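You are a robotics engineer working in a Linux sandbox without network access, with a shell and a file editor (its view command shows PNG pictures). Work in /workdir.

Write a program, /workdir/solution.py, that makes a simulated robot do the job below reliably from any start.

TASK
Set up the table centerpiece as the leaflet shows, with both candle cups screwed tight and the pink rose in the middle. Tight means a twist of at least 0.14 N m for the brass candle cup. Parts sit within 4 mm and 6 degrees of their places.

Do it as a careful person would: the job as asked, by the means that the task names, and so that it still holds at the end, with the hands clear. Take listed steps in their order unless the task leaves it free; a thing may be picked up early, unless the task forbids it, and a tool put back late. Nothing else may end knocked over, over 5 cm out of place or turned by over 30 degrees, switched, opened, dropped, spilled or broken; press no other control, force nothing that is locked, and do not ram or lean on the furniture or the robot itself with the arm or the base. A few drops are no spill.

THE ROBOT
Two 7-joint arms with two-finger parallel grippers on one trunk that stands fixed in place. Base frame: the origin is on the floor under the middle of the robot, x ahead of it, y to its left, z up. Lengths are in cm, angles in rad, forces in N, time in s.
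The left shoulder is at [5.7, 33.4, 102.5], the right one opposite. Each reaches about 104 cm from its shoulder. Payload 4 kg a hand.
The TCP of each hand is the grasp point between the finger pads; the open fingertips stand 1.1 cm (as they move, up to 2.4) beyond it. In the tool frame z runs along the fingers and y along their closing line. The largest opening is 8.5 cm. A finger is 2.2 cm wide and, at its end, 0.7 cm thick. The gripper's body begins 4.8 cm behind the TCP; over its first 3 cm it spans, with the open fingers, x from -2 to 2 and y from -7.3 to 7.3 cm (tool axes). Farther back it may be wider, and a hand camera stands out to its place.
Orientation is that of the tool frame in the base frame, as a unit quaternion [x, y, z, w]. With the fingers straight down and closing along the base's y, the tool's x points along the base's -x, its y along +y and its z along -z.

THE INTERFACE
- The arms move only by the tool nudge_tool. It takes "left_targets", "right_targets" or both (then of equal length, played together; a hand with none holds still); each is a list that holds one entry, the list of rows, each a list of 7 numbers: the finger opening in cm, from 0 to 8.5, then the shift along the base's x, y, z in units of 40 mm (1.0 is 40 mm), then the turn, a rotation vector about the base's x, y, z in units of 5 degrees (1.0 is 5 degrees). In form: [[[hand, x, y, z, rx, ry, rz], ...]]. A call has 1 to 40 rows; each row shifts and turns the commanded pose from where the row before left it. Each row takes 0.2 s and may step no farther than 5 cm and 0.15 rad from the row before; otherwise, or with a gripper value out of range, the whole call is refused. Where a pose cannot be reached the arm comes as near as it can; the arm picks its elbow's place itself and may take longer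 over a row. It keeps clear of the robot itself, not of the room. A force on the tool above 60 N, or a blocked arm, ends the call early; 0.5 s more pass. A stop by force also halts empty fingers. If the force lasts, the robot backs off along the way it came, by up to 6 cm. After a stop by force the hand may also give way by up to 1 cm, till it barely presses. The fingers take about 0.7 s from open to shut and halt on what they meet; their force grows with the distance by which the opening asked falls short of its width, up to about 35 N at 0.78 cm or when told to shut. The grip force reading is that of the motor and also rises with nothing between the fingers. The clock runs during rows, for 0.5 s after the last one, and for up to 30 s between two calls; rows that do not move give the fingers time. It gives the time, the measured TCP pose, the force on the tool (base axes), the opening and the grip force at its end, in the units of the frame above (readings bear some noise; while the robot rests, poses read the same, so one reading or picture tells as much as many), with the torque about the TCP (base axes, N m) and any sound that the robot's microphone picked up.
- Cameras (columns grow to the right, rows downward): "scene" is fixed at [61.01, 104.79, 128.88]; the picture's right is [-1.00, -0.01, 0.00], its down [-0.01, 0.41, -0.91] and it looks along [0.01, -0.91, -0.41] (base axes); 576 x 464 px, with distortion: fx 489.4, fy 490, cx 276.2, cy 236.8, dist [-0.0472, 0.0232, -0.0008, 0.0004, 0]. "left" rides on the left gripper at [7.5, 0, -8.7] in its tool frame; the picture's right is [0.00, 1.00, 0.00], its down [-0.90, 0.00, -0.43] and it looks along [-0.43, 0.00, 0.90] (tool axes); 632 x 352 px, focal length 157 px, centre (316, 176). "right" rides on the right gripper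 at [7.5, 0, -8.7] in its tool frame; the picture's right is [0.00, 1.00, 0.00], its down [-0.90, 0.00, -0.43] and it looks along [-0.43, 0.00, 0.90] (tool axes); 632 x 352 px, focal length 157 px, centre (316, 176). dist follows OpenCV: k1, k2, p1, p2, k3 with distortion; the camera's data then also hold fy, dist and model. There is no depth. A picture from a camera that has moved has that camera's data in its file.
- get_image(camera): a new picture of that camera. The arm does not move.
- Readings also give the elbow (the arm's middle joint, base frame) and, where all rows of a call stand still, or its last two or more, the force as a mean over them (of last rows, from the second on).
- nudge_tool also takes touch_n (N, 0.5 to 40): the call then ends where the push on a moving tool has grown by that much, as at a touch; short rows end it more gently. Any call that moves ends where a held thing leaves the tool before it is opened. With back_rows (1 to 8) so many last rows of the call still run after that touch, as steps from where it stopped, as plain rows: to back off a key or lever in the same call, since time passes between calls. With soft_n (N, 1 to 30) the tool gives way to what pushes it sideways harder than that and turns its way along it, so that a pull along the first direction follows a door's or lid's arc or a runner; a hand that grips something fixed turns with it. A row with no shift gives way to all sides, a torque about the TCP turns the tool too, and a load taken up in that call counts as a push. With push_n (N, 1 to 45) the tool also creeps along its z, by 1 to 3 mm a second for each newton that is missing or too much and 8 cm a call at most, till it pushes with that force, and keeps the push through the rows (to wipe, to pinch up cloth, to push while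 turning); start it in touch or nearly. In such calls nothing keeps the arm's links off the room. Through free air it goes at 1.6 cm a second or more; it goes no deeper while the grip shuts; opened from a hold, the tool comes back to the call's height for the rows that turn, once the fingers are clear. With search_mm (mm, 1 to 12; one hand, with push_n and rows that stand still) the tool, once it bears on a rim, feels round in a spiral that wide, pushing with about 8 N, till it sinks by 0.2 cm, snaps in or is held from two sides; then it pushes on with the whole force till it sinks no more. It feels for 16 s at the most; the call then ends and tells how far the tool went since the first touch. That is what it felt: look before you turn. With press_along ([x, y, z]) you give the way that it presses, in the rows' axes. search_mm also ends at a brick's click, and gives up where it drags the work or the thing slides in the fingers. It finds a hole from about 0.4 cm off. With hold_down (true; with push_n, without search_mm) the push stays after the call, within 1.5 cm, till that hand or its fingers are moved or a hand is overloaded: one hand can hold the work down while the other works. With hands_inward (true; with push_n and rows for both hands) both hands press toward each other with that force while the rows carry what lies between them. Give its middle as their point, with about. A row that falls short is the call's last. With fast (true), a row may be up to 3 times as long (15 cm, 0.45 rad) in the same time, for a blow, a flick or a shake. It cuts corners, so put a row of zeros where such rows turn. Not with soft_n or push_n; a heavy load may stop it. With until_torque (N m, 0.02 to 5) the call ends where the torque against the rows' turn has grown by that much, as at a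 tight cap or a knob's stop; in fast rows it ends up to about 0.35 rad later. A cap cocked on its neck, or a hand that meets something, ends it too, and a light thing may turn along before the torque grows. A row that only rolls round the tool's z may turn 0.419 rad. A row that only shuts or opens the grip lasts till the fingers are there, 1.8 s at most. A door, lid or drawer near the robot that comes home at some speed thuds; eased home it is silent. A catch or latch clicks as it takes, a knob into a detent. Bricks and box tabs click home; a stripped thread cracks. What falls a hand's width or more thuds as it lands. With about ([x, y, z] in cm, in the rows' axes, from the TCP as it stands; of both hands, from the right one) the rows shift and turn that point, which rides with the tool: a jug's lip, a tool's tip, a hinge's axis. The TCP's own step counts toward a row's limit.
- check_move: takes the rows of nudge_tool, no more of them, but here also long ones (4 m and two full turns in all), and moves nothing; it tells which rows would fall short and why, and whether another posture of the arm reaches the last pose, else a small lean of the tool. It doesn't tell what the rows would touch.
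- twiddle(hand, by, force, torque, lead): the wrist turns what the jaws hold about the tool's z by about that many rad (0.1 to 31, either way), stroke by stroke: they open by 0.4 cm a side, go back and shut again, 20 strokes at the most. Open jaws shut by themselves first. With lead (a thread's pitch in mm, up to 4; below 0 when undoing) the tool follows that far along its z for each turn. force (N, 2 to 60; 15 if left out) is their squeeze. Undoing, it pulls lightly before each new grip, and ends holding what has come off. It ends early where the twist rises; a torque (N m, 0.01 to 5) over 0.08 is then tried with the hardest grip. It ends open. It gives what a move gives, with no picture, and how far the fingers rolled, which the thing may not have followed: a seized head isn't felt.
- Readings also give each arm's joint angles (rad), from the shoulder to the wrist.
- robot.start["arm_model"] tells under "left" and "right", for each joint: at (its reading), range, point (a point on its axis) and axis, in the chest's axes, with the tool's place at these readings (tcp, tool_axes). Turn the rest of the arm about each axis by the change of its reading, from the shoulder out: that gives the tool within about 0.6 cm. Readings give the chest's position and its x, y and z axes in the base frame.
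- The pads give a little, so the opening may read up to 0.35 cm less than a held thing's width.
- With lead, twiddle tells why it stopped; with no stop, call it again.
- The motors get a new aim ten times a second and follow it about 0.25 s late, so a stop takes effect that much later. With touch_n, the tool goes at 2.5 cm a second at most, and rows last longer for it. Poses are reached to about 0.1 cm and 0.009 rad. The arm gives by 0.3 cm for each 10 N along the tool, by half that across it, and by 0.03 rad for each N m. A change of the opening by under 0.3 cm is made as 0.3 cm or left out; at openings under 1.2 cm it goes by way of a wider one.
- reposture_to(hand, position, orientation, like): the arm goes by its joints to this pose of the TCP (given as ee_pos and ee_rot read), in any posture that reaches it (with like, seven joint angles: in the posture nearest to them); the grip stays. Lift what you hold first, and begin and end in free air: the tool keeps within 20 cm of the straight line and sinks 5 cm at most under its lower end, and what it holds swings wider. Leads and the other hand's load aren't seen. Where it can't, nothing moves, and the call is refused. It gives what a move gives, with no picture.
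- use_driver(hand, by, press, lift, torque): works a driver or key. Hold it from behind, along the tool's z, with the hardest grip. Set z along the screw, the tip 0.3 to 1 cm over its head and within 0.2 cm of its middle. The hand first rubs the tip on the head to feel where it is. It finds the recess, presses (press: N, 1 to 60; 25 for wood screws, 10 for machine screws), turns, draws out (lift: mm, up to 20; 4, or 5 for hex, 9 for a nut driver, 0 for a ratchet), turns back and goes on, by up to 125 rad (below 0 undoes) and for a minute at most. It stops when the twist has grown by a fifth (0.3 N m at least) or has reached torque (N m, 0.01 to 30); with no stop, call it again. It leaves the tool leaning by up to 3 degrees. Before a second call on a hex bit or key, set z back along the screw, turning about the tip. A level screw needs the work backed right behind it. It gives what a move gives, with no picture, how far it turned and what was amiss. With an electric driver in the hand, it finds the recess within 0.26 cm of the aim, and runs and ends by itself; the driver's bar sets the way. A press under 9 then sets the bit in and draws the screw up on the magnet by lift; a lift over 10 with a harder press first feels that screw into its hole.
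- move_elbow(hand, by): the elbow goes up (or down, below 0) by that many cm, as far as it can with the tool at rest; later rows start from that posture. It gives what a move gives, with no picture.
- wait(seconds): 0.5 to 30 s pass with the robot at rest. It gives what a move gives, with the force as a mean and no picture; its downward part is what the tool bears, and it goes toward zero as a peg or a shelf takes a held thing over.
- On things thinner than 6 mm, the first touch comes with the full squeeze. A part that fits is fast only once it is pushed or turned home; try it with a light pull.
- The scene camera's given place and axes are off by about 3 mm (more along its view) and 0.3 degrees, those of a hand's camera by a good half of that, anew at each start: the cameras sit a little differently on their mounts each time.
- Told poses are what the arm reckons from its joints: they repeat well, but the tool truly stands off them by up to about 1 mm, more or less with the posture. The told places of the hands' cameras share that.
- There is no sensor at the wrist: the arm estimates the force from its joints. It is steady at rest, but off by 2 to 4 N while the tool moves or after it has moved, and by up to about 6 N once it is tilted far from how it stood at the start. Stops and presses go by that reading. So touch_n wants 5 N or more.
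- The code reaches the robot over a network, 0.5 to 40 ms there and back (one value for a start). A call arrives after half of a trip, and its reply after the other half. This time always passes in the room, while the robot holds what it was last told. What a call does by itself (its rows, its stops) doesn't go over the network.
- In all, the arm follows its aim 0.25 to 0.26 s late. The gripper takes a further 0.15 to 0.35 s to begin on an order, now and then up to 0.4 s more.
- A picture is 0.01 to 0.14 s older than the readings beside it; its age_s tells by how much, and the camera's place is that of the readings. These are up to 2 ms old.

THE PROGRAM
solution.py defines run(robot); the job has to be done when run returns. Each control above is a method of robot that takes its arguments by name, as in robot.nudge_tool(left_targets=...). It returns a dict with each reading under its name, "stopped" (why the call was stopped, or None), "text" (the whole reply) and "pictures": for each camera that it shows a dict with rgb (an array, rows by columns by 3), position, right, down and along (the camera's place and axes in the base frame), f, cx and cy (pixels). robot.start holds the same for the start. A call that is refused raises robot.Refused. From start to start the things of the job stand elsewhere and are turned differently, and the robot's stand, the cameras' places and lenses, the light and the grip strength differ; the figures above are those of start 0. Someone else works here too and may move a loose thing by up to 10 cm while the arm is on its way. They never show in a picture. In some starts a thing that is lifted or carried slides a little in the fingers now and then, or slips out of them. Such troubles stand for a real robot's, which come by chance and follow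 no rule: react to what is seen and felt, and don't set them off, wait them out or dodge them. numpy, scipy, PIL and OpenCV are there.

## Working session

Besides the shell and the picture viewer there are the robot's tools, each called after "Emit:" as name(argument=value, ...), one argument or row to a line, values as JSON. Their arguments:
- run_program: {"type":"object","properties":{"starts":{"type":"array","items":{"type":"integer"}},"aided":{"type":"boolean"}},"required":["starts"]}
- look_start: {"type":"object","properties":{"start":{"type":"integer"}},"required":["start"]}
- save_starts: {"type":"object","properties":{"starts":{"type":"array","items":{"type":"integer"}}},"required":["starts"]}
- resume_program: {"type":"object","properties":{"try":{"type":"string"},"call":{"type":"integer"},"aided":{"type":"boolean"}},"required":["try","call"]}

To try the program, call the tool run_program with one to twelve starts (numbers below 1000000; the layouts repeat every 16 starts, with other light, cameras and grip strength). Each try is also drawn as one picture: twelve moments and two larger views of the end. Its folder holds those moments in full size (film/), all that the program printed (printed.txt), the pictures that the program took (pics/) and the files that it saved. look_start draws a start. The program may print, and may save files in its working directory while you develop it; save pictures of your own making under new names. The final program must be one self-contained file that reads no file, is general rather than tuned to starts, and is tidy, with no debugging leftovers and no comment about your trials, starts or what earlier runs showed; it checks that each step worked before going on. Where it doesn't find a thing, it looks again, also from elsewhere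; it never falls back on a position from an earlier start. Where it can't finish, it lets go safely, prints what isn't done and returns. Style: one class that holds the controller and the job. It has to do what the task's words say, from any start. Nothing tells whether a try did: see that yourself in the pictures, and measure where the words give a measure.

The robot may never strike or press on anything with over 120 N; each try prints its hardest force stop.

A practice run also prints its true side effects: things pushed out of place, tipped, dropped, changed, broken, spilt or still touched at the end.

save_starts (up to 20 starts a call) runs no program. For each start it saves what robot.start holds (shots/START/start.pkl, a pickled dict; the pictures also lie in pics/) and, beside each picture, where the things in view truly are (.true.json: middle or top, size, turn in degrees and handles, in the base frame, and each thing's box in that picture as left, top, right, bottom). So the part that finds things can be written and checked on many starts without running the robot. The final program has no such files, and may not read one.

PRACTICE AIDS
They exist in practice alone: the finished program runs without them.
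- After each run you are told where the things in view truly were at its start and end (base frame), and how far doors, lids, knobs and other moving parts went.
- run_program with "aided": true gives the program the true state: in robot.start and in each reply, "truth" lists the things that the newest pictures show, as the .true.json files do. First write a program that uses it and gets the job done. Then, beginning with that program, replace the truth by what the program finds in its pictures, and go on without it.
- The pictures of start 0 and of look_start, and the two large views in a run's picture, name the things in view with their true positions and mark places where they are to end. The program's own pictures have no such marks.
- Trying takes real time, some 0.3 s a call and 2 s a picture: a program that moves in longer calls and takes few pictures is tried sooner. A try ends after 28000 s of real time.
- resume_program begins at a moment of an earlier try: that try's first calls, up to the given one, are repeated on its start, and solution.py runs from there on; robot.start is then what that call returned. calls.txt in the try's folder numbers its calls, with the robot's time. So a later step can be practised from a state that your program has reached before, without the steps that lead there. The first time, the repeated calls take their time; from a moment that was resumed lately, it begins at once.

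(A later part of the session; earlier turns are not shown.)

```bash
cd /workdir; sed -n 1,520p src/c_job.py
```

```text
# ---------------------------------------------------------------- ways to hold and to mount the parts

# For each kind, in the leaflet's order: its places along the base; the heights over the table of its foot when it
# first meets its seat, below which it counts as in, and when it is home; the opening that clears it; the openings
# read while it is held; how far off it has to look in the fingers for the pictures to be believed; and how far
# aside it is tried when it lands on the rim.
STEPS = {
    "cup": Record(places=STUDS, entry=4.5, sunk=4.25, home=BOARD, opening=4.8, widths=(1.8, 3.4), play=0.45, miss=0.35),
    "tube": Record(places=HOLES, entry=BOARD, sunk=2.6, home=1.2, opening=4, widths=(1.7, 2.5), play=0.3, miss=0.2),
    "candle": Record(places=STUDS, entry=7.3, sunk=6.4, home=5.1, opening=3.8, widths=(1.1, 2.4), play=0.18, miss=0.2),
    "rose": Record(places=HOLES, entry=10.0, sunk=6.5, home=1.8, opening=3, widths=(0.12, 0.9), play=0, miss=0.4),
}
HOLDS = {"cup": "candle", "tube": "rose"}
THREAD_TURNS, THREAD_DEPTH = 3.0, 0.4
TIGHT = 0.24
# How a rose is leant toward the rim of its tube before it is let go, and between which leans it rests on that rim
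# with its foot near the tube's middle (degrees).
SET_LEAN, LEAST_LEAN, MOST_LEAN = 2.6, 1.8, 5.0
# The leans and bites with which the fingertips stay off the table when they take a lying tube or candle.
OFF_THE_TABLE = ((45, 0.1), (60, 0.35), (90, 0.7), (120, 0.35), (135, 0.1))
# Further heights, leans and bites, for a part that has fallen into a tight spot.
POOR_HOLDS = {
    "cup": [(-0.1, 110, 0.6), (-0.1, 130, 0.6), (2.8, 92, 0.7), (3.1, 112, 0.7)],
    "tube": [(height, lean, bite) for height in (1.1, 3.2, 5.6, 7.7) for lean, bite in OFF_THE_TABLE],
    "candle": [(height, lean, bite - 0.1) for height in (1.3, 6, 10.5, 12.5) for lean, bite in OFF_THE_TABLE],
    "rose": [(height, lean, 0.45) for height in (3, 5, 9.5) for lean in (60, 84, 110)],
}


def grasps(kind, cramped=False):
    """Ways to hold a part: the tool's pose in the part's frame, a cost, and the arc of a screwing stroke.

    The pads meet the part's axis at a height, with the fingertips a bite beyond it and the tool at a lean to it.
    """
    if kind == "cup":
        strokes = ((0, 180, 0), (0, 90, 1), (15, 120, 0.5), (15, 60, 1.5), (28, 90, 1.2), (28, 60, 1.8),
                   (28, 30, 3.2), (40, 60, 2.5), (48, 30, 4), (62, 30, 7), (76, 30, 9))
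        ways = [(1.6 + 0.9 * np.cos(np.radians(lean)) + 1.1 * np.sin(np.radians(lean)), lean, 0.9, cost, arc)
                for lean, arc, cost in strokes] + [(0.1, 180, 0.9, 3, 30), (-0.15, 165, 0.9, 3, 30)]
    elif kind == "tube":
        ways = [(6.8, 15, 1.2, 0, 0), (6.8, 30, 1.2, 0.3, 0), (6.8, 45, 1.2, 0.6, 0), (6.8, 62, 1.2, 0.6, 0),
                (7.0, 76, 1.2, 1, 0), (7.0, 76, 0.55, 3, 0), (7.3, 88, 0.75, 2, 0)]
        ways += [(height, lean, bite, 4, 0) for height in (2, 4.4, 6.8) for lean, bite in OFF_THE_TABLE]
    elif kind == "candle":
        ways = [(11, 28, 1.2, 1, 0), (9.5, 45, 1.2, 0.3, 0), (8.5, 60, 1.2, 0, 0), (8.5, 74, 1.2, 0.2, 0),
                (10.5, 82, 0.9, 1.2, 0), (8, 87, 0.6, 2.5, 0)]
        ways += [(height, lean, bite - 0.1, 4, 0) for height in (4, 8.5) for lean, bite in OFF_THE_TABLE]
    else:
        ways = [(height, lean, bite, a + b + c, 0)
                for height, a in ((12, 0), (12.8, 0.8), (10.5, 0.8), (8.5, 4), (6.8, 6))
                for lean, b in ((72, 0.6), (84, 0), (94, 0.5), (102, 1.5)) for bite, c in ((0.9, 0), (0.5, 1.5))]
    if cramped:
        ways += [(height, lean, bite, 8, 30) for height, lean, bite in POOR_HOLDS[kind]]
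    tip = fingertip(np.mean(STEPS[kind].widths))
    return [Record(tool=shift(z=height) @ aim(0, np.radians(lean)) @ turn(Z, roll) @ shift(z=bite - tip),
                   cost=cost + (0.7 if roll else 0), arc=np.radians(arc))
            for height, lean, bite, cost, arc in ways for roll in ((0, np.pi) if lean else (0,))]


def part_balls(kind):
    """Balls that cover a part, in its own frame."""
    balls = []
    for radius, low, high in PARTS[kind].drums:
        if high - low < radius:
            balls += [(*point, 0.3) for point in ring(radius - 0.3, (low + high) / 2, 20)]
        else:
            inset = min(radius, (high - low) / 2)
            count = int((high - low - 2 * inset) / max(radius, 0.6)) + 2
            balls += [(0, 0, z, radius) for z in np.linspace(low + inset, high - inset, count)]
    return np.array(balls)


def tool_gaps(poses, balls, solids):
    """The least gap to the solids or the table of balls that ride on each pose."""
    cover = carried(poses, balls)
    return np.minimum(clearance(cover, solids), (cover[..., Z] - cover[..., 3]).min(-1) - TABLE)


def look_pose(x, y, azimuth, lean, height=31.0):
    return shift(x, y, TABLE + height) @ aim(np.radians(azimuth), np.radians(lean))


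REST = {"left": look_pose(42, 50, 5, 15, 33), "right": look_pose(42, -30, 15, 12, 33)}
SURVEY = {"right": ((46, -20, 17, 28), (60, -22, 10, 22), (58, -4, 20, 25), (44, -2, -25, 20), (42, -24, 30, 14)),
          "left": ((50, 38, 0, 28), (43, 20, -45, 18), (58, 26, -45, 28), (68, 8, -20, 22), (80, 22, -15, 28),
                   (88, 38, 0, 35), (78, 48, -20, 35), (64, 48, -45, 32))}
# The robot's own mast and shoulder plate, and the side of the room that the elbows keep out of.
KEEP_OUT = [block(shift(-5, 0, 100), (12, 12, 100)), block(shift(0, 0, 60), (17, 48, 16)),
            block(shift(50, -98, 100), (100, 50, 100))]
MOUNT_SPREADS = {"left": np.repeat([0.2, 0.003], 3), "right": np.repeat([0.2, 0.003], 3),
                 "scene": np.array([0.3, 0.3, 0.6, 0.006, 0.006, 0.006])}
DRIFT, IN_FINGERS = np.repeat([0.1, 0.001], 3), np.array([0.5, 0.04, 0.5, 0.008, 0.15, 0.008])
AZIMUTHS = np.radians(np.arange(0, 360, 12))
MOST_SETBACKS, MOST_IN_A_ROW = 30, 8


class Centerpiece:
    """Finds the parts, plans and drives both arms, and mounts one part after the other.

    A step that goes wrong raises RuntimeError; the table is then looked over again and the work goes on.
    """

    def __init__(self, robot):
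        self.robot, self.state = robot, robot.start
        self.opening = {hand: min(self.state[hand + "_width"], 8.5) for hand in HANDS}
        self.corrections, self.calibrated = {camera: np.eye(4) for camera in MOUNT_SPREADS}, False
        self.furnishings, self.loose, self.mounted = [], [], {}
        self.held, self.table = None, block(shift(70, 15, TABLE - 2.5), (60, 80, 2.5))
        self.surveys = self.streak = 0
        self.bad_leans = {spot: np.zeros(3) for spot in HOLES}
        self.random = np.random.default_rng(0)

    # ------------------------------------------------------------ readings and plain moves

    def tcp(self, hand):
        return pose_of(self.state, hand)

    def joints(self, hand):
        return np.array(self.state[hand + "_joint angles"])

    def holds(self, hand):
        return self.held is not None and self.held.hand == hand

    def call(self, control, **arguments):
        """Runs one of the robot's controls and checks that a held part is still held."""
        self.state = getattr(self.robot, control)(**arguments)
        if self.held:
            hand, part = self.held.hand, self.held.part
            part.pose = self.tcp(hand) @ self.held.hold
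            if self.state[hand + "_width"] < STEPS[part.kind].widths[0]:
                self.held = None
                raise RuntimeError(f"the {part.kind} slipped out of the fingers")

    def move(self, hand, keys, stride=3.0, sweep=0.11, **guards):
        """Goes through key poses in straight lines; with guards, tells whether the tool was held up on the way."""
        for stops in (list(keys), [keys[-1]]):
            path = through([self.tcp(hand)] + stops, stride, sweep)
            steps, vectors = difference(path[:-1], path[1:])
            rows = np.column_stack([np.full(len(steps), self.opening[hand]), steps / 4, np.degrees(vectors) / 5])
            for batch in np.array_split(rows, (len(rows) + 39) // 40):
                self.call("nudge_tool", **{hand + "_targets": [batch.tolist()]}, **guards)
                if self.state["stopped"] and guards:
                    return True
                if self.state["stopped"]:
                    raise RuntimeError(f"the {hand} arm was stopped: {self.state['stopped']}")
            step, vector = difference(self.tcp(hand), keys[-1])
            if length(step) < 0.7 and length(vector) < 0.07:
                return False
            if "touch_n" in guards:
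                return True
        raise RuntimeError(f"the {hand} arm fell short")

    def grip(self, hand, opening):
        self.opening[hand] = float(opening)
        self.call("nudge_tool", **{hand + "_targets": [[[float(opening), 0, 0, 0, 0, 0, 0]] * 2]})

    # ------------------------------------------------------------ what is where

    @property
    def base(self):
        return self.furnishings[0]

    @property
    def cramped(self):
        """Every other try in a long run of setbacks makes do with poorer holds and less room for the fingers."""
        return self.streak > 2 and self.streak % 2 == 1

    def place_of(self, kind, spot):
        return self.base.pose @ shift(spot, 0, STEPS[kind].home)

    def standing(self):
        """All things but the one in a hand."""
        return self.furnishings + self.loose + list(self.mounted.values())

    def occluders(self, seen_through=None):
        return [(thing, solid) for thing in self.standing() if thing is not seen_through for solid in solids_of(thing)]

    def obstacles(self, ignore=()):
        solids = [solid for thing, solid in self.occluders() if not any(thing is other for other in ignore)]
        return KEEP_OUT + (solids or [block(shift(70, 15, TABLE), (40, 60, 22))])

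    def tool_balls(self, hand):
        """Balls that cover a hand as it is now, with what it holds."""
        balls = hand_balls(self.state[hand + "_width"])
        if self.holds(hand):
            balls = np.concatenate([balls, carried(self.held.hold, part_balls(self.held.part.kind))])
        return balls

    # ------------------------------------------------------------ planning

    @staticmethod
    def strain(hand, track, path, solids, margin=1.0):
        """How awkward joint tracks are; infinite where one falls short, nears a limit or closes in on a solid."""
        frames = forward(hand, track)
        links = link_balls(frames)
        rooms = joint_room(track)
        gaps = np.minimum(clearance(links, solids), (links[..., Z] - links[..., 3]).min(-1) - TABLE)
        room, gap, jump = rooms.min(-1), gaps.min(-1), np.abs(np.diff(track, axis=-2)).max((-1, -2))
        sound = ((length(frames[7][..., :3, 3] - path[..., :3, 3]).max(-1) < 0.2) & (jump < 0.45)
                 & (room > np.minimum(0.13, rooms[..., 0] - 0.02))
                 & (gap > (margin if margin > 1 else np.minimum(margin, gaps[..., 0] - 0.3))))
        cost = (3 * ramp(room, 0.5, 0.13) + ramp(gap, 6, 1) + 2 * ramp(jump, 0.2, 0.45)
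                + 0.25 * np.abs(track[..., [2, 4]]).max(-2).sum(-1))
        return np.where(sound, cost, np.inf)

    def routes(self, hand, keys, groups, opening, solids, costs=0.0, margin=0.25, keep=4):
        """The cheapest route of each group, out of candidates given as stacks of key poses."""
        keys = np.stack(np.broadcast_arrays(*keys))
        balls = hand_balls(opening)
        # Setbacks in a row shuffle the costs, so that other routes get their turn.
        costs = costs + 1.5 * max(self.streak - 1, 0) * self.random.random(groups.shape)
        reach = length(wrist_offset(hand, keys))
        chosen = np.flatnonzero((reach.max(0) < REACH) & (reach.min(0) > 28) & np.isfinite(costs))
        for key in keys:
            cover = carried(key[chosen], balls)
            clear = (cover[..., Z] - cover[..., 3]).min(-1) > TABLE - 3
            clear[clear] = clearance(cover[clear], [self.table]) > 0.2
            clear[clear] = clearance(cover[clear], solids) > margin
            chosen = chosen[clear]
        if not len(chosen):
            return {}
        gap = clearance(carried(through(keys[:, chosen], 2.5, 0.25), balls), solids).min(-1)
        first = keys[0, chosen]
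        overhead = clearance(carried(shift(z=np.arange(3, 16, 3))[:, None] @ first, balls), solids).min(0)
        facing = (unit(wrist_offset(hand, first)[:, :2]) * (first[:, :2, X] + first[:, :2, Z])).sum(-1)
        costs = (costs[chosen] + 4 * ramp(gap, margin + 1.5, margin) ** 2 + 4 * ramp(overhead, 2.5, 1)
                 + 0.4 * (1 - facing) + ramp(reach.max(0)[chosen], REACH - 3, REACH))
        order = [i for i in np.argsort(costs) if gap[i] > margin]
        order = [i for group in np.unique(groups) for i in [i for i in order if groups[chosen[i]] == group][:keep]]
        if not order:
            return {}
        chosen, costs = chosen[order], costs[order]
        paths = through(keys[:, chosen], 2.5, 0.12)
        postures = np.stack([inverse(hand, paths[:, 0], swivel, flip)
                             for swivel in (-0.5, 0, 0.5, 1.0) for flip in (1, -1)], 1)
        which, how = np.nonzero(joint_room(postures) > 0.2)
        if not len(which):
            return {}
        tracks = follow(hand, postures[which, how], paths[which])
        totals = costs[which] + self.strain(hand, tracks, paths[which], solids, margin=1.5)
        best = {}
        for k in np.argsort(totals):
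            i = chosen[which[k]]
            if np.isfinite(totals[k]) and groups[i] not in best:
                best[groups[i]] = Record(hand=hand, index=i, cost=totals[k], keys=keys[:, i], path=paths[which[k]],
                                         track=tracks[k], opening=opening)
        return best

    @staticmethod
    def hovering(hand, pose):
        """A route of a single pose, with the elbow on top."""
        return Record(hand=hand, path=pose[None], track=follow(hand, inverse(hand, pose, 0.0, 1), pose[None]))

    def around(self, hand, ignore=()):
        """The obstacles for one arm while the other rests."""
        other = OTHER[hand]
        return self.obstacles(ignore) + arm_solids(other, self.hovering(other, REST[other]).track[0])

    def pick_routes(self, hand, part, ways, ignore=()):
        """For each way to hold a part, the best route: look, look closer, grasp, lift."""
        others = [solid for thing in self.loose + self.furnishings[3:] for solid in solids_of(thing)
                  if not any(thing is other for other in (part, *ignore))]
        gaps = clearance(carried(shift(z=np.arange(0, 9, 0.4)) @ part.pose, part_balls(part.kind)), others)
        if gaps.min() < min(gaps[0], 0) - 0.3:
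            return {}
        turns = turn(Z, AZIMUTHS)
        grasp = (part.pose @ turns @ np.array([way.tool for way in ways])[:, None]).reshape(-1, 4, 4)
        near = grasp @ shift(z=-6)
        groups = np.repeat(np.arange(len(ways)), len(turns))
        opening = STEPS[part.kind].widths[1] + 0.6 if self.cramped else STEPS[part.kind].opening
        crowded = clearance(carried(grasp, hand_balls(opening)), solids_of(part)) < 0.15
        return self.routes(hand, [shift(z=7) @ near, near, grasp, shift(z=9) @ grasp], groups, opening,
                           self.around(hand, (part, *ignore)), np.where(crowded, np.inf, 0))

    def set_routes(self, hand, kind, ways, target, spot, ignore=()):
        """For each way to hold a part, the best route to a place: above, home, (stroke,) back, up."""
        step = STEPS[kind]
        rise = 4.0 if spot is None else step.entry - step.home + 2.5
        others = [solid for thing in self.loose for solid in solids_of(thing)
                  if not any(thing is other for other in ignore)]
        if clearance(carried(shift(z=np.arange(0, rise + 4)) @ target, part_balls(kind)), others).min() < 0.4:
            return {}
        turns = turn(Z, AZIMUTHS)
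        tools = np.array([way.tool for way in ways])[:, None]
        home = (target @ turns @ tools).reshape(-1, 4, 4)
        above = shift(z=rise + 4) @ home
        if spot is not None:
            home = shift(z=np.repeat([self.short_of_home(kind, way.tool) for way in ways], len(turns))) @ home
        keys = [above, home]
        if kind == "cup" and spot is not None:
            arcs = np.array([way.arc for way in ways])[:, None]
            keys += [(target @ turn(Z, AZIMUTHS - share * arcs) @ tools).reshape(-1, 4, 4)
                     for share in (0.5, 1, 0.5, 0)]
        back = home @ shift(z=-6)
        routes = self.routes(hand, keys + [back, shift(z=5) @ back], np.repeat(np.arange(len(ways)), len(turns)),
                             step.opening, self.around(hand, ignore))
        for group, route in routes.items():
            route.spot, route.target, route.arc = spot, target, ways[group].arc
        return routes

    @staticmethod
    def short_of_home(kind, tool):
        """How far a rose that is held low on its stem has to slide by itself, as the fingers stay over the tube."""
        pads = place(tool, np.array([[0, 0, 1.5]]))[0, Z]
        return max(10.2 - pads, 0) if kind == "rose" else 0.0

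    def open_spots(self, part):
        spots = [spot for spot in STEPS[part.kind].places if self.mounted.get((part.kind, spot), part) is part]
        return [spot for spot in spots if part.kind != "rose" or part.pink == (spot == 0)]

    def plans(self, parts, targets, ignore=()):
        """The best grasp and routes for each part, hand and target; a target is a pose and its spot on the base."""
        kind, found = parts[0].kind, []
        ways = grasps(kind, self.cramped)
        for hand in HANDS:
            picks = [self.pick_routes(hand, part, ways, ignore) for part in parts]
            usable = sorted({group for routes in picks for group in routes})
            for target, spot in targets if usable else ():
                leaving = parts if len(parts) == 1 else []
                sets = self.set_routes(hand, kind, [ways[i] for i in usable], target, spot, (*ignore, *leaving))
                for part, routes in zip(parts, picks):
                    options = [(routes[i].cost + sets[k].cost + ways[i].cost, i, k) for k, i in enumerate(usable)
                               if i in routes and k in sets and (spot is None or spot in self.open_spots(part))]
                    if options:
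                        cost, i, k = min(options)
                        found.append(Record(part=part, cost=cost, way=ways[i], pick=routes[i], set=sets[k]))
        return sorted(found, key=lambda plan: plan.cost)

    def free_places(self, part, tip, height, count=10):
        """Poses in which a part could wait on a bare patch of the table, the roomiest first."""
        spots = self.base.pose @ shift(*grid(np.arange(-24, 46, 3), np.arange(-18, 19, 2), [0]).T)
        rest = turn(Y, np.radians(tip))
        rest = shift(-rest[X, Z] * np.mean(PARTS[part.kind].shows), 0, height) @ rest
        rest = turn(Z, AZIMUTHS if tip else [0]) @ rest
        poses, middles = (spots[:, None] @ rest).reshape(-1, 4, 4), np.repeat(spots[:, :2, 3], len(rest), 0)
        balls = carried(poses, part_balls(part.kind)[::-3])
        room = np.minimum(clearance(balls, self.obstacles([part])), 7)
        overhang = (np.abs(local(self.table.pose, balls[..., :3])) - self.table.half)[..., :2].max((-1, -2))
        remote = length(balls[..., :2].mean(-2) - [55, 10]) / 15
        costs = np.where((room > 1.8) & (overhang < -3), remote - room, np.inf)
        found = []
        while len(found) < count and np.isfinite(costs.min()):
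            k = costs.argmin()
            found.append((poses[k], None))
            costs[(length(middles - middles[k]) < 7) & (poses[:, :3, Z] @ poses[k, :3, Z] > 0.7)] = np.inf
        return found

    def choose(self, kind, parts):
        """The next thing to carry and how: one of some parts to the base, or else something to a better place."""
        parts = [part for part in parts if part.kind == kind and self.open_spots(part)]
        if not parts:
            raise RuntimeError(f"no {kind} is in sight")
        spots = sorted({spot for part in parts for spot in self.open_spots(part)})
        targets = [(self.place_of(kind, spot), spot) for spot in spots]
        plans = self.plans(parts, targets)
        if plans:
            # The part whose best plan is the most awkward goes first, while there is the most room.
            best = [next(plan for plan in plans if plan.part is part) for part in parts
                    if any(plan.part is part for plan in plans)]
            part = max(best, key=lambda plan: plan.cost).part
            return min((plan for plan in plans if plan.part is part),
                       key=lambda plan: plan.cost - 0.05 * plan.set.target[X, 3])
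        ends = np.array([part.pose[:3, 3] for part in parts] + [target[:3, 3] for target, _ in targets])

        def remoteness(thing):
            return min(distance(solid, ends).min() for solid in solids_of(thing))

        def helps(plan):
            """Whether a part can go to the base once the thing is where the plan takes it."""
            before, plan.part.pose = plan.part.pose, plan.set.target
            found = self.plans(parts, targets)
            plan.part.pose = before
            return bool(found)

        others = sorted((thing for thing in self.loose if thing.kind != kind), key=remoteness)[:3]
        blockers = [other for other in others if self.plans(parts, targets, [other])]
        if not blockers and self.plans(parts, targets, others):
            blockers = others
        detours = []
        for thing in blockers + parts:
            for rest in RESTS[thing.kind]:
                for plan in self.plans([thing], self.free_places(thing, *rest))[:8]:
                    if helps(plan):
                        return plan
                    detours.append((plan.part.pose[Z, Z] - plan.set.target[Z, Z] + self.random.random() / 3, plan))
        if not detours:
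            raise RuntimeError(f"no {kind} can be brought to its place")
        return min(detours, key=lambda pair: pair[0])[1]

    # ------------------------------------------------------------ travelling

    @staticmethod
    def passable(path, balls, solids, margin):
        """Whether the tool keeps a margin along a path, or at least gains room from both of its ends on."""
        gaps = tool_gaps(path, balls, solids)
        run = np.concatenate([[0], np.cumsum(length(np.diff(path[:, :3, 3], axis=0)))])
        needed = np.minimum(gaps[0] + 0.1 * (run - 4).clip(0), gaps[-1] + 0.1 * (run[-1] - run - 4).clip(0)) - 0.2
        return (gaps > np.minimum(needed, margin)).all()

    def straight_way(self, route, solids):
        """Key poses that lead up, across and down to a route and leave the arm in a good posture for it, or None."""
        hand, goal = route.hand, route.path[0]
        here, onward = self.tcp(hand), np.concatenate([route.path[:1], route.path])
        planned = self.strain(hand, np.concatenate([route.track[:1], route.track]), onward, solids)
        for level in max(here[Z, 3], goal[Z, 3]) + np.array([0, 4, 8, 13, 19, 26]):
            keys = [raised(hand, here, level), raised(hand, goal, level), goal]
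            path = through([here] + keys)
            if self.passable(path, self.tool_balls(hand), solids, 2.5):
                track = follow(hand, self.joints(hand), path)
                if (np.isfinite(self.strain(hand, track, path, solids))
                        and self.strain(hand, follow(hand, track[-1], onward), onward, solids) < planned + 0.6):
                    return keys
        return None

    def ladder(self, hand, joints, solids):
        """The postures well clear of everything that lifting the tool straight up leads to, each with the rise."""
        pose, balls, found = forward(hand, joints)[7], self.tool_balls(hand), []
        for rise in (0, 5, 10, 16, 24):
            path = through([pose, raised(hand, pose, pose[Z, 3] + rise)])
            track = follow(hand, joints, path)
            if (tool_gaps(path[-1], balls, solids) > 4 and self.passable(path, balls, solids, 2.5)
                    and np.isfinite(self.strain(hand, track, path, solids))):
                found.append((rise, track[-1]))
        return found

    def swinging_way(self, route, solids):
        """Postures to swing through, from one above the hand to one above the start of a route, or None."""
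        hand = route.hand
        pairs = sorted(itertools.product(self.ladder(hand, self.joints(hand), solids),
                                         self.ladder(hand, route.track[0], solids)),
                       key=lambda pair: pair[0][0] + pair[1][0])
        if not pairs:
            return None
        for spread in (0, 0.2, 0.4, 0.6, 0.9):
            chosen = np.arange(40 if spread else len(pairs)) % len(pairs)
            starts, ends = (np.array([pairs[i][side][1] for i in chosen]) for side in (0, 1))
            middles = (starts + ends) / 2 + self.random.normal(0, spread, starts.shape)
            tracks = np.hstack([np.linspace(starts, middles, 25, axis=1), np.linspace(middles, ends, 25, axis=1)])
            paths = forward(hand, tracks)[7]
            gaps = tool_gaps(paths, self.tool_balls(hand), solids).min(-1)
            costs = self.strain(hand, tracks, paths, solids) + 0.05 * chosen + 3 * ramp(gaps, 9, 3.5)
            best = np.where(gaps > 3.5, costs, np.inf).argmin()
            if gaps[best] > 3.5 and np.isfinite(costs[best]):
                return [starts[best]] + [middles[best]] * bool(spread) + [ends[best]]
        return None

    def swing(self, hand, start, end):
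        """Turns the joints evenly from one posture to another, in pieces small enough for the controller."""
        span, pose = np.abs(end - start).max(), forward(hand, end)[7]
        if span < 0.7:
            try:
                self.call("reposture_to", hand=hand, position=pose[:3, 3].tolist(), like=end.tolist(),
                          orientation=Rotation.from_matrix(pose[:3, :3]).as_quat().tolist())
                if self.state["stopped"]:
                    raise RuntimeError(f"the {hand} arm was stopped: {self.state['stopped']}")
                return
            except self.robot.Refused:
                if span < 0.1:
                    raise
        self.swing(hand, start, (start + end) / 2)
        self.swing(hand, (start + end) / 2, end)

    def go(self, route):
        """Brings a hand to the start of a route if there is a clear way; tells whether there was one."""
        hand = route.hand
        solids = self.obstacles() + arm_solids(OTHER[hand], self.joints(OTHER[hand]))
        keys = self.straight_way(route, solids)
        if not keys:
            postures = self.swinging_way(route, solids)
            if not postures:
                return False
            self.move(hand, [forward(hand, postures[0])[7]])
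            for start, end in zip(postures, postures[1:]):
                self.swing(hand, start, end)
        self.move(hand, keys or [route.path[0]])
        return True

    def travel(self, route):
        """Brings a hand to the start of a route, if need be by way of an easy posture high over the table."""
        easy = self.hovering(route.hand, look_pose(50, 24 * SIDE[route.hand], 0, 25, 42))
        if not (self.go(route) or (self.go(easy) and self.go(route))):
            raise RuntimeError(f"the {route.hand} arm has no clear way")

    def rest(self, hand):
        """Takes a hand out of the way, and first the other one if that bars it."""
        route = self.hovering(hand, shift(z=6 * self.holds(hand)) @ REST[hand])
        if length(self.tcp(hand)[:3, 3] - route.path[0, :3, 3]) > 1 and not self.go(route):
            self.go(self.hovering(OTHER[hand], shift(z=6 * self.holds(OTHER[hand])) @ REST[OTHER[hand]]))
            self.travel(route)

    # ------------------------------------------------------------ looking

    def view(self, camera):
        picture = self.robot.get_image(camera=camera)["pictures"][camera]
        balls = [arm_balls(hand, self.joints(hand), hand_balls(self.state[hand + "_width"])) for hand in HANDS]
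        return make_view(camera, picture, np.concatenate(balls), self.corrections[camera])

    def tour(self):
        """Pictures of the whole table from both hands; each later tour stands a little elsewhere and lower."""
        views = []
        aside = (0, 0) if not self.surveys else 4 * np.array([np.cos(2.4 * self.surveys), np.sin(2.4 * self.surveys)])
        for hand in ("right", "left"):
            self.rest(OTHER[hand])
            for x, y, azimuth, lean in SURVEY[hand]:
                heights = np.array([25, 28, 31, 36, 42] if self.surveys else [31, 31])
                poses = np.array([look_pose(x + aside[0], y + aside[1], azimuth, lean, height) for height in heights])
                solids = self.around(hand)
                gaps = clearance(carried(poses, self.tool_balls(hand)), solids)
                routes = self.routes(hand, [poses, poses], np.zeros(len(poses), int), 8.5, solids,
                                     np.where(gaps > 3, heights / 10, np.inf))
                if routes:
                    self.travel(routes[0])
                    self.call("wait", seconds=0.5)
                    views.append(self.view(hand))
        self.rest("left")
        self.surveys += 1
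        return views + [self.view("scene")]
```

```bash
cd /workdir; sed -n 520,1015p src/c_job.py
```

```text
    @staticmethod
    def slack(thing, spread=1.0):
        """How far a thing at rest may be off: boards and upright parts only slide, others may also tilt."""
        if thing.kind not in PARTS:
            return thing.pose, np.array([spread, spread, 0.02, 1e-4, 1e-4, spread / 15])
        middle, head = middle_of(thing), thing.pose @ shift(z=ROSE_HEAD)
        if abs(thing.pose[Z, Z]) < 0.995:
            if thing.kind == "rose" and head[Z, 3] < TABLE + HEAD_RADIUS + 0.2:
                return shift(*head[:3, 3]), spread * np.array([1, 1, 0.005, 0.1, 0.1, 0.1])
            return middle, spread * np.array([1, 1, 1, 0.1, 0.1, 1e-4])
        tilt = 0.02 if thing.kind == "rose" else 0.003
        return middle, np.array([spread, spread, 0.03, tilt, tilt, 1e-4])

    def stand(self, part):
        """Gives an upright part, or the head of a lying rose, the height of what it rests on."""
        head = (part.pose @ shift(z=ROSE_HEAD))[:3, 3]
        if part.pose[Z, Z] > 0.995:
            step, ground = STEPS[part.kind], np.append(part.pose[:2, 3], TABLE + 1)
            sunk = [distance(solids_of(board)[0], ground) < 0 for board in self.furnishings[:3]]
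            seated = any(length(local(self.base.pose, ground)[:2] - [spot, 0]) < 1.3 for spot in step.places)
            in_rack = {"rose": 0.6, "cup": BOARD}.get(part.kind, 1.2)
            part.pose[Z, 3] = TABLE + (step.home if seated else BOARD if sunk[0] else in_rack * any(sunk))
        elif part.pose[Z, Z] < -0.995:
            part.pose[Z, 3] = TABLE + PARTS[part.kind].drums[-1][2]
        elif part.kind == "rose" and head[Z] < TABLE + HEAD_RADIUS + 1.3:
            head[Z] = TABLE + HEAD_RADIUS
            part.pose = along(head, head - middle_of(part)[:3, 3]) @ shift(z=-ROSE_HEAD)

    def find_boards(self, views):
        """Finds the furnishings; of a board's known place and a new one, that which fits the edges better wins."""
        found = find_furnishings(views)
        if self.furnishings:
            if found[0].pose[:3, X] @ self.base.pose[:3, X] < 0:
                found[0].pose = found[0].pose @ turn(Z, np.pi)
            boards, others = self.furnishings[:3] + found[:3], [p for p in self.occluders() if p[0].kind not in BOARDS]
            for board in boards:
                refine([board], views, others, [self.slack(board, 2)], (6, 4, 3, 2))
            boards.sort(key=lambda board: -board.support)
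            racks = [board for board in boards if board.kind == "rack"]
            second = next(rack for rack in racks if length(rack.pose[:3, 3] - racks[0].pose[:3, 3]) > 14)
            found = [next(board for board in boards if board.kind == "base"), racks[0], second,
                     max(found[3], self.furnishings[3], key=lambda leaflet: min(leaflet.score, 0.4))]
        if min(thing.score for thing in found) < 0.25:
            raise RuntimeError("the base, a rack or the leaflet is not in sight")
        self.furnishings = found

    def survey(self):
        """Looks the table over and finds all things anew; tells whether every part is accounted for."""
        views = self.tour()
        self.find_boards(views)
        self.loose, boards = [], self.furnishings[:3]
        spreads = {camera: spread / (3 if self.calibrated else 1) for camera, spread in MOUNT_SPREADS.items()}
        refine(boards, views, [pair for pair in self.occluders() if pair[0].kind not in PARTS],
               [self.slack(board, 2) for board in boards], (6, 4, 3, 2, 2), spreads)
        self.table = find_table(views, [solids_of(board)[0] for board in boards])
        for (kind, spot), part in self.mounted.items():
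            part.pose = self.place_of(kind, spot)
        for kind, spot in reversed(list(self.mounted)):
            if (HOLDS.get(kind), spot) not in self.mounted and not self.sits(kind, spot, views):
                del self.mounted[kind, spot]
        for kind, step in STEPS.items():
            wanted = len(step.places) - sum(thing.kind == kind for thing in self.standing())
            wanted -= self.held is not None and self.held.part.kind == kind
            self.loose += self.find(kind, wanted, views) if wanted else []
        corrections = refine(boards + self.loose, views, self.occluders(),
                             [self.slack(thing) for thing in boards + self.loose], (3, 2, 2), spreads)
        if not self.calibrated:
            self.corrections, self.calibrated = corrections, True
        count = len(self.loose) + len(self.mounted) + (self.held is not None)
        return count == sum(len(step.places) for step in STEPS.values())

    def find(self, kind, wanted, views):
        """Up to a number of loose parts of one kind that the pictures bear out."""
        known, found = [thing for thing in self.standing() if thing.kind == kind], []
        solids = [solid for thing in self.furnishings + known for solid in solids_of(thing)]
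        solids.append(block(shift(z=-0.6) @ self.table.pose, self.table.half))
        # A known part may lean in its seat, so that the space round it is left out too.
        solids += [drum(thing.pose, 1.8, 0, PARTS[kind].drums[0][2]) for thing in known]
        for part in find_parts(views, kind, wanted + 1, solids):
            self.stand(part)
            refine([part], views, self.occluders(), [self.slack(part)], (4, 3, 2, 2))
            if len(found) < wanted:
                self.orient(part, views)
            twin = any(distance(solids_of(other)[0], middle_of(part)[:3, 3]) < 0.7 for other in known + found)
            if part.score > 0.3 and part.support > 0.35 and part.score + part.support > 0.9 and not twin:
                part.pink = kind == "rose" and seen_share(views, "pink", head_points(part.pose)) > 0.25
                found.append(part)
        return sorted(found, key=lambda part: -part.score)[:wanted]

    def orient(self, part, views):
        """Settles which way round a fallen part lies."""
        middle = middle_of(part)
        if part.kind == "cup" and part.support < 0.7:
            tips = grid(AZIMUTHS[::2], np.radians([48, 114, 180]), [0])
            starts = middle @ turn(Z, tips[:, 0]) @ turn(Y, tips[:, 1]) @ np.linalg.inv(middle) @ part.pose
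            slack = (middle, np.array([1, 1, 1, 0.1, 0.1, 0.1]))
            refine_from(part, [part.pose, *starts], views, self.occluders(), slack)
        elif part.kind == "rose" and part.support < 0.6:
            other = Record(kind="rose", pose=middle @ turn(Y, np.pi) @ np.linalg.inv(middle) @ part.pose)
            self.stand(other)
            refine([other], views, self.occluders(), [self.slack(other)], (4, 3, 2, 2))
            if other.matched > part.matched and other.support > part.support:
                part.pose, part.support = other.pose, other.support
        elif part.kind == "candle" and part.pose[Z, Z] < 0.9:
            slides = shift(z=np.arange(-3, 3.1, 1.5))
            starts = [*part.pose @ slides, *turned_over(part) @ slides]
            refine_from(part, starts, views, self.occluders(), self.slack(part))
        elif part.kind == "tube" and part.pose[Z, Z] < 0.9:
            solids = [solid for _, solid in self.occluders()]
            part.pose = max(part.pose, turned_over(part), key=lambda pose: end_contrast(views, pose, solids))
        elif part.kind == "tube" and distance(solids_of(self.base)[0], part.pose[:3, 3]) < 0:
            part.pose = turned_over(part) if bottom_up(views, part.pose) else part.pose

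    def sits(self, kind, spot, views):
        """Whether the pictures show a mounted part in its seat; a rose that leans badly there is not done."""
        part, home = self.mounted[kind, spot], self.place_of(kind, spot)
        views, solids = [copy(view) for view in views], self.occluders(self.mounted.get(("tube", spot)))
        rim, spreads = shift(z=STEPS[kind].entry - STEPS[kind].home), np.array([0.5, 0.5, 0.2, 0.1, 0.1, 1e-4])
        leans = spin(ring(0.075, 0, 6)) if kind == "rose" else np.eye(4)[None]
        refine_from(part, home @ leans, views, solids, (home @ rim, spreads))
        refine([part, copy(self.base)], views, solids, [(part.pose @ rim, spreads), self.slack(self.base, 0.1)],
               (2, 2, 2), dict.fromkeys(MOUNT_SPREADS, DRIFT))
        offset = np.linalg.inv(home @ rim) @ part.pose @ rim
        lean = np.degrees(np.arccos(min(offset[Z, Z], 1)))
        seated = (part.support > 0.25 and length(offset[:3, 3]) < 1.0 and lean < 10
                  and not (part.doubtful and bottom_up(views, home)))
        if seated and kind == "rose" and not (part.done and LEAST_LEAN < lean < MOST_LEAN):
            part.done, self.bad_leans[spot] = False, np.sign(lean - SET_LEAN) * unit(part.pose[:3, Z] * [1, 1, 0])
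        else:
            part.pose = home
        return seated

    def sight(self, part, hand):
        """Corrects where a loose part lies on the table, from a hand's close picture and the scene's."""
        before = part.pose
        slack = (shift(*middle_of(part)[:3, 3]), np.array([0.3, 0.3, 0.03, 0.002, 0.002, 0.03]))
        refine([part], [self.view(hand), self.view("scene")], self.occluders(), [slack], (6, 4, 3, 2))
        if part.support < 0.38:
            part.pose = before
            raise RuntimeError(f"the {part.kind} is no longer where it was")

    def watch(self, route):
        """Sends the free hand to where its camera sees a held part and its place from the side; tells if it did."""
        hand = OTHER[route.hand]
        kind = self.held.part.kind
        target = route.target[:3, 3] + [0, 0, STEPS[kind].entry - STEPS[kind].home + 4]
        options = grid(AZIMUTHS, np.radians([45, 60, 75]), (15, 21, 28, 38))
        poses = shift(*target) @ aim(options[:, 0], options[:, 1]) @ shift(z=-options[:, 2])
        lenses = place(poses, np.array([[7.5, 0, -8.7]]))
        sight = target + (lenses - target) * np.linspace(0.1, 0.9, 24)[:, None]
        tool = carried(shift(z=-4) @ route.path[0], hand_balls(self.state[route.hand + "_width"]))
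        blind = (length(sight[:, :, None] - tool[:, :3]) < tool[:, 3] + 0.5).any((1, 2))
        for thing, solid in self.occluders():
            blind |= distance(solid, sight).min(-1) < 0.3
        sideways = np.abs(unit(lenses[:, 0] - target) @ route.path[0, :3, Y])
        solids = self.obstacles() + [solid for joints in route.track[::5] for solid in arm_solids(route.hand, joints)]
        found = self.routes(hand, [poses, poses], np.arange(len(poses)) // 12, self.opening[hand], solids,
                            options[:, 2] / 10 + 3 * (1 - sideways) + 4 * blind, margin=5)
        return any(self.go(post) for post in sorted(found.values(), key=lambda post: post.cost))

    def gauge(self, cameras, with_base=False):
        """Measures how the held part sits in the fingers; tells whether its foot is not where it was thought to be."""
        hand, part = self.held.hand, self.held.part
        views = [self.view(camera) for camera in cameras]
        spreads = {camera: DRIFT for camera in cameras if camera != hand}
        pads, assumed = self.tcp(hand) @ shift(z=1.3), part.pose
        slack = (pads, IN_FINGERS)
        slacks = [slack, self.slack(self.base, 0.1 if with_base else 0.005)]
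        refine([part, self.base], views, self.occluders(), slacks, (8, 6, 4, 3, 2, 2), spreads)
        if self.base.support < 0.3:
            raise RuntimeError("the base is no longer where it was")

        def retry(starts):
            held = np.linalg.inv(starts)[:, Z] @ pads[:, 3] < PARTS[part.kind].drums[0][2] + 0.3
            refine_from(part, [part.pose, *starts[held]], views, self.occluders(), slack)

        if part.support < 0.5:
            slides = grid((-1.5, 0), (-0.8, 0, 0.8), np.radians(np.arange(-21, 22, 7)))
            moves = pads @ shift(z=slides[:, 1]) @ turn(Y, slides[:, 2]) @ np.linalg.inv(pads)
            retry(moves @ assumed @ shift(z=slides[:, 0]))
        # A slide along the part shows only at its ends, so that several are tried, and the first hold too.
        retry(np.array([*part.pose @ shift(z=np.arange(-4, 0, 0.8)), self.tcp(hand) @ self.held.grasped]))
        ends = place(np.linalg.inv(assumed) @ part.pose, grid([0], [0], (0, PARTS[part.kind].drums[-1][2])))
        # The fingers' own centring is truer than the pictures, but for a slide along the part or a clear tilt.
        if length(ends[:, :2]).max() < STEPS[part.kind].play:
            part.pose = assumed @ shift(z=ends[0, Z])
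        self.held.hold = np.linalg.inv(self.tcp(hand)) @ part.pose
        return length(part.pose[:2, 3] - assumed[:2, 3]) > 0.2 or abs(ends[0, Z]) > 0.4

    def tube_offset(self, spot, cameras):
        """Measures a held rose and the tube round it in the same pictures; gives how far aside to set its foot."""
        hand, rose = self.held.hand, self.held.part
        home, views = self.place_of("tube", spot), [self.view(camera) for camera in cameras]
        tube = Record(kind="tube", pose=home)
        slacks = [(self.tcp(hand) @ shift(z=1.3), IN_FINGERS / 4), (home, np.array([0.3, 0.3, 0.05, 2e-3, 2e-3, 1e-4]))]
        refine([rose, tube], views, self.occluders(self.mounted["tube", spot]), slacks, (3, 2, 2),
               {camera: DRIFT for camera in cameras if camera != hand})
        self.held.hold = np.linalg.inv(self.tcp(hand)) @ rose.pose
        # Where a rose leant badly the last time, its foot stood off the middle, which is made good.
        return (tube.pose[:3, 3] - home[:3, 3]) * [1, 1, 0] + 0.1 * self.bad_leans[spot]

    # ------------------------------------------------------------ the steps of the job

    def prepare(self, route):
        """Brings an empty hand to the start of a route, opened as that needs, with the other one out of the way."""
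        self.rest(OTHER[route.hand])
        if abs(self.opening[route.hand] - route.opening) > 0.1:
            self.grip(route.hand, route.opening)
        self.travel(route)

    def pick(self, plan):
        route, part = plan.pick, plan.part
        hand, step = route.hand, STEPS[part.kind]
        self.prepare(route)
        tool = np.linalg.inv(part.pose) @ route.keys[2]
        self.sight(part, hand)
        self.move(hand, [part.pose @ tool @ shift(z=-6)], stride=2)
        self.sight(part, hand)
        grasp = part.pose @ tool
        self.move(hand, [grasp @ shift(z=-4.5)], stride=1)
        if self.move(hand, [grasp], stride=0.5, touch_n=9) and length(self.tcp(hand)[:3, 3] - grasp[:3, 3]) > 0.3:
            self.move(hand, [grasp @ shift(z=-6)], stride=1.5)
            raise RuntimeError(f"the fingers met something on their way to the {part.kind}")
        self.grip(hand, 0)
        if not step.widths[0] < self.state[hand + "_width"] < step.widths[1]:
            self.grip(hand, route.opening)
            self.move(hand, [grasp @ shift(z=-6)], stride=1.5)
            raise RuntimeError(f"the fingers did not close on the {part.kind}")
        self.loose = [other for other in self.loose if other is not part]
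        self.mounted = {key: other for key, other in self.mounted.items() if other is not part}
        part.doubtful = part.kind == "tube" and part.pose[Z, Z] < 0.9
        # The jaws have centred the part between them.
        hold = np.linalg.inv(self.tcp(hand)) @ part.pose
        axis = hold[:3, Z] * [1, 0, 1]
        hold[:3, :3] = spin(np.cross(hold[:3, Z], unit(axis)))[:3, :3] @ hold[:3, :3]
        hold[:3, 3] = (np.linalg.inv(self.tcp(hand)) @ grasp @ np.linalg.inv(tool))[:3, 3] * [1, 0, 1]
        self.held = Record(hand=hand, part=part, hold=hold, grasped=hold, failures=0, aside=plan.set.spot is None)
        self.move(hand, [shift(z=4) @ self.tcp(hand)], stride=0.8)
        self.move(hand, [shift(z=9) @ grasp], stride=1.5)

    def route_for_held(self, wish=None):
        """The best route for the held part as it sits now: to the base, or else to a bare patch of the table."""
        hand, part = self.held.hand, self.held.part
        tool = np.linalg.inv(self.held.hold)
        arcs = (180, 120, 90, 60, 30) if part.kind == "cup" else (0,)
        ways = [Record(tool=tool, arc=np.radians(arc), cost=120 / max(arc, 1)) for arc in arcs]
        spots = [] if self.held.aside or self.held.failures > 1 else self.open_spots(part)

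        def choices():
            if wish and wish.spot is not None:
                yield [(self.place_of(part.kind, wish.spot), wish.spot)]
            yield [(self.place_of(part.kind, spot), spot) for spot in spots]
            # Where the fingertips would reach the table first, the part is let go a little above it.
            for gap in (0, 0.25, 0.7, 2):
                if wish and wish.spot is None:
                    yield [(shift(z=gap) @ wish.target, None)]
                for tip, height in RESTS[part.kind]:
                    yield self.free_places(part, tip, height + gap, 30)

        for targets in choices():
            found = [(route.cost + ways[group].cost, route) for target, spot in targets
                     for group, route in self.set_routes(hand, part.kind, ways, target, spot).items()]
            if found:
                return min(found, key=lambda pair: pair[0])[1]
        raise RuntimeError(f"there is no place within reach for the held {part.kind}")

    def tool_over(self, target, like):
        """The tool pose, close to another, that puts the held part in a target pose whatever its own turn."""
        pose = like @ self.held.hold
        tilt = np.cross(pose[:3, Z], target[:3, Z])
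        pose = spin(unit(tilt) * np.arctan2(length(tilt), pose[:3, Z] @ target[:3, Z])) @ pose
        pose[:3, 3] = target[:3, 3]
        return pose @ np.linalg.inv(self.held.hold)

    def let_go(self, hand, part):
        self.held = None
        self.grip(hand, STEPS[part.kind].opening)
        back = self.tcp(hand) @ shift(z=-6)
        self.move(hand, [back], stride=1.2)
        self.move(hand, [shift(z=5) @ back])

    def put_aside(self, route):
        hand, part = self.held.hand, self.held.part
        self.travel(route)
        self.move(hand, [self.tool_over(shift(z=2) @ route.target, route.keys[1])], stride=1, touch_n=8)
        self.move(hand, [self.tool_over(shift(z=-0.05) @ route.target, route.keys[1])], stride=0.2, touch_n=5)
        self.let_go(hand, part)
        self.loose.append(part)

    def over(self, route, height, aside=(0, 0, 0), lean=0.0):
        """The tool pose that puts the held part's foot at a height over the table, leaning ahead, above its seat."""
        foot = (self.base.pose @ shift(route.spot, 0, height))[:3, 3] + aside
        ahead = unit(route.keys[1][:3, Z] * [1, 1, 0])
        return self.tool_over(along(foot, np.tan(np.radians(lean)) * ahead + [0, 0, 1]), route.keys[1])

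    def foot_height(self):
        return self.held.part.pose[Z, 3] - self.base.pose[Z, 3]

    def lower(self, route, aside, force=7):
        """Lowers the held part gently till it bears."""
        step = STEPS[self.held.part.kind]
        self.move(route.hand, [self.over(route, step.entry + 0.5, aside)], stride=0.4, touch_n=9)
        self.move(route.hand, [self.over(route, step.home - 0.6, aside)], stride=0.15, touch_n=force)

    def lower_cup(self, route, aside):
        """The drop onto the thread is too small to be seen, so the stud's top is felt first, beside the bore."""
        hand, step = route.hand, STEPS["cup"]
        beside = 0.75 * unit(route.keys[1][:3, Y] * [1, 1, 0])
        self.move(hand, [self.over(route, step.entry + rise, beside) for rise in (0.7, -1)], stride=0.15, touch_n=9)
        felt = shift(z=step.entry - self.foot_height()) @ self.held.part.pose
        self.held.hold = np.linalg.inv(self.tcp(hand)) @ felt
        self.move(hand, [self.over(route, step.entry + 0.5, beside)], stride=0.4)
        self.lower(route, aside, force=9)
        # A cup that has caught part way down needs a second push; one that stays on top has to feel for the stud.
        if self.foot_height() >= step.sunk - 0.15:
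            self.move(hand, [self.over(route, step.home - 0.6, aside)], stride=0.15, touch_n=9)
        if self.foot_height() >= step.sunk:
            self.call("nudge_tool", **{hand + "_targets": [[[0] * 7] * 2]}, push_n=9, search_mm=6,
                      press_along=[0, 0, -1])
            if "sank" not in (self.state["stopped"] or ""):
                self.move(hand, [self.over(route, step.entry + 1, aside)], stride=0.3)

    def lower_rose(self, route, aside, cameras):
        """A rose that topples onto the rim kicks its foot aside, so it is leant toward the rim while it is held."""
        hand, step = route.hand, STEPS["rose"]
        depth = step.home + self.short_of_home("rose", np.linalg.inv(self.held.hold))
        self.move(hand, [self.over(route, step.entry + 0.5, aside)], stride=0.4, touch_n=9)
        keys = [self.over(route, step.entry - 1, aside), self.over(route, depth + 1.5)]
        if not self.move(hand, keys, stride=0.3, touch_n=6):
            foot = self.tube_offset(route.spot, cameras) + 0.05 * unit(route.keys[1][:3, Z] * [1, 1, 0])
            self.move(hand, [self.over(route, depth + 0.7, foot, SET_LEAN)], stride=0.2, touch_n=6)
            self.move(hand, [self.over(route, depth + 0.1, foot, SET_LEAN)], stride=0.1, touch_n=6)

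    def insert(self, route, cameras):
        """Lowers the held part into its seat, trying round about where it lands on the rim."""
        hand, kind = self.held.hand, self.held.part.kind
        step = STEPS[kind]
        self.gauge(cameras, with_base=True)
        self.move(hand, [self.over(route, step.entry + 3)], stride=1, touch_n=9)
        for aside in [np.zeros(3), np.zeros(3), *ring(step.miss, 0, 6)[[0, 3, 1, 4, 2, 5]]]:
            for _ in range(3):
                self.move(hand, [self.over(route, step.entry + 1.2, aside)], stride=0.6, touch_n=9)
                if not self.gauge(cameras):
                    break
            if kind == "cup":
                self.lower_cup(route, aside)
            elif kind == "rose":
                self.lower_rose(route, aside, cameras)
            else:
                self.lower(route, aside)
            if self.foot_height() < step.sunk:
                return
            self.move(hand, [shift(z=step.entry + 2 - self.foot_height()) @ self.tcp(hand)], stride=0.5)
        self.held.failures += 1
        self.move(hand, [self.over(route, step.entry + 6)], stride=1)
        raise RuntimeError(f"the {kind} does not go into its place")

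    def mount(self, route):
        hand, part = self.held.hand, self.held.part
        self.travel(route)
        cameras = [hand, "scene"] + ([OTHER[hand]] if self.watch(route) else [])
        self.insert(route, cameras)
        self.held, self.mounted[part.kind, route.spot] = None, part
        part.turns, part.done = 0.0, part.kind != "cup"
        try:
            if not part.done:
                self.screw(hand, part, route.arc)
        finally:
            self.let_go(hand, part)
        if not self.sits(part.kind, route.spot, [self.view(camera) for camera in cameras]):
            raise RuntimeError(f"the {part.kind} was not seen in its place")

    def screw(self, hand, cup, arc):
        """Turns a cup down its stud stroke by stroke, till a tight twist no longer turns it, time after time."""
        start, axis, first, miss = self.tcp(hand), cup.pose[:3, 3], cup.turns, np.zeros(3)
        # Fingers that rub on the cup's dish would turn it back, so the later holds are a little higher.
        higher = shift(z=0.15) @ start
        least_width = max(self.state[hand + "_width"] - 0.3, STEPS["cup"].widths[0])

        def angle():
            change = self.tcp(hand)[:3, :3] @ start[:3, :3].T
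            return arc / 2 + wrap(np.arctan2(change[X, Y], change[X, X]) - arc / 2)

        def stroke(end, **guards):
            begin = angle()
            angles = np.linspace(begin, end, int(abs(end - begin) / 0.105) + 2)[1:]
            poses = shift(*axis) @ turn(Z, -angles) @ shift(*-axis) @ start
            # The joints lag one way on a stroke and the other way back, so only half of the last miss is made good.
            stopped = self.move(hand, shift(*miss / 2) @ poses, sweep=0.14, **guards)
            miss[:] = 0 if stopped else (self.tcp(hand) - poses[-1])[:3, 3]
            cup.turns += max(angle() - begin, 0) / (2 * np.pi)
            if self.state[hand + "_ft_force"][Z] > 12 or self.state[hand + "_width"] < least_width:
                raise RuntimeError("the fingers have lost their place on the cup")
            return stopped

        stalls = late_stops = 0
        for _ in range(int(4 * np.pi * THREAD_TURNS / arc) + 50):
            before = angle()
            seating = cup.turns + (arc - before) / (2 * np.pi) > THREAD_TURNS - 0.1
            stopped = stroke(arc, until_torque=TIGHT if seating else 0.6)
            # The friction of the joints also sets off a stop now and then, but only once the hand has turned.
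            stalls = stalls + 1 if stopped and angle() < before + 0.05 else 0
            # In a weak grip a tight cup slips a little before each stop.
            late_stops += stopped and cup.turns > THREAD_TURNS
            room = angle() < arc - 0.15
            firm = room and (stalls >= (3 if cup.turns > THREAD_TURNS - 0.1 else 6) or late_stops >= 7)
            if firm or cup.turns > first + THREAD_TURNS + 1:
                # The hand springs back after a stop, so the last twist is a plain one.
                stroke(min(angle() + 0.15, arc))
                # A cup that never felt firm gets a second hold.
                cup.done = firm or first > 0
                return
            if not room:
                self.grip(hand, STEPS["cup"].opening - 0.6)
                start = higher
                stroke(0)
                self.grip(hand, 0)
        raise RuntimeError("the cup does not turn down its stud")

    def tighten(self, spot):
        """Takes a new hold of a cup that sits on its stud, and goes on screwing it down."""
        cup, ways = self.mounted["cup", spot], grasps("cup")
        highest = shift(z=THREAD_DEPTH) @ self.place_of("cup", spot)
        found = [(route.cost + ways[group].cost, route) for hand in HANDS
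                 for group, route in self.set_routes(hand, "cup", ways, highest, spot, [cup]).items()]
        if not found:
            raise RuntimeError("the cup on its stud is out of reach")
        route = min(found, key=lambda pair: pair[0])[1]
        self.prepare(route)
        self.move(route.hand, [route.keys[1]], stride=0.5, touch_n=9)
        try:
            self.grip(route.hand, 0)
            self.screw(route.hand, cup, route.arc)
        finally:
            self.let_go(route.hand, cup)

    def missing(self):
        """The places that are not done yet, in the leaflet's order."""
        done = [key for key, part in self.mounted.items() if part.done]
        return [(kind, spot) for kind, step in STEPS.items() for spot in step.places if (kind, spot) not in done]

    def advance(self):
        """Works on one part; tells whether that is done now, with no doubt about which of its ends is up."""
        wish = None
        if not self.held:
            # What is on the base but not right yet is seen to before anything else comes.
            kind, spot = min(self.missing(), key=lambda key: key not in self.mounted)
            seated = self.mounted.get((kind, spot))
            if seated and kind == "cup":
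                self.tighten(spot)
                return seated.done
            plan = self.choose(kind, [seated] if seated else self.loose)
            self.pick(plan)
            wish = plan.set
        self.rest(OTHER[self.held.hand])
        part, route = self.held.part, self.route_for_held(wish)
        (self.put_aside if route.spot is None else self.mount)(route)
        return route.spot is not None and part.done and not part.doubtful

    def give_up(self):
        """Sets down what a hand still holds on a bare patch of the table, and draws both hands back."""
        for _ in range(3):
            with suppress(RuntimeError, self.robot.Refused):
                if self.held:
                    self.held.aside = True
                    self.put_aside(self.route_for_held())
        for hand in HANDS:
            with suppress(RuntimeError, self.robot.Refused):
                self.rest(hand)
        left = ", ".join(f"the {kind} at {spot:+.1f} cm" for kind, spot in self.missing())
        print(f"Not done, counted from the middle of the base: {left or 'the last check'}.")
        if self.held:
            print(f"The {self.held.hand} hand still holds a {self.held.part.kind}, for want of a safe place for it.")

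    def work(self):
        """Mounts part after part, and looks the table over at first, after each detour or setback, and at the end."""
        setbacks, known = 0, False
        while setbacks < MOST_SETBACKS and self.streak < MOST_IN_A_ROW:
            try:
                if not known and not self.survey():
                    self.survey()
                if not self.missing():
                    print("The centerpiece is set up.")
                    return
                if self.advance():
                    known, self.streak = bool(self.missing()), 0
                    continue
            except (RuntimeError, self.robot.Refused) as trouble:
                print(f"Setback: {trouble}.")
            setbacks, known, self.streak = setbacks + 1, False, self.streak + 1
        self.give_up()


def run(robot):
    Centerpiece(robot).work()
```

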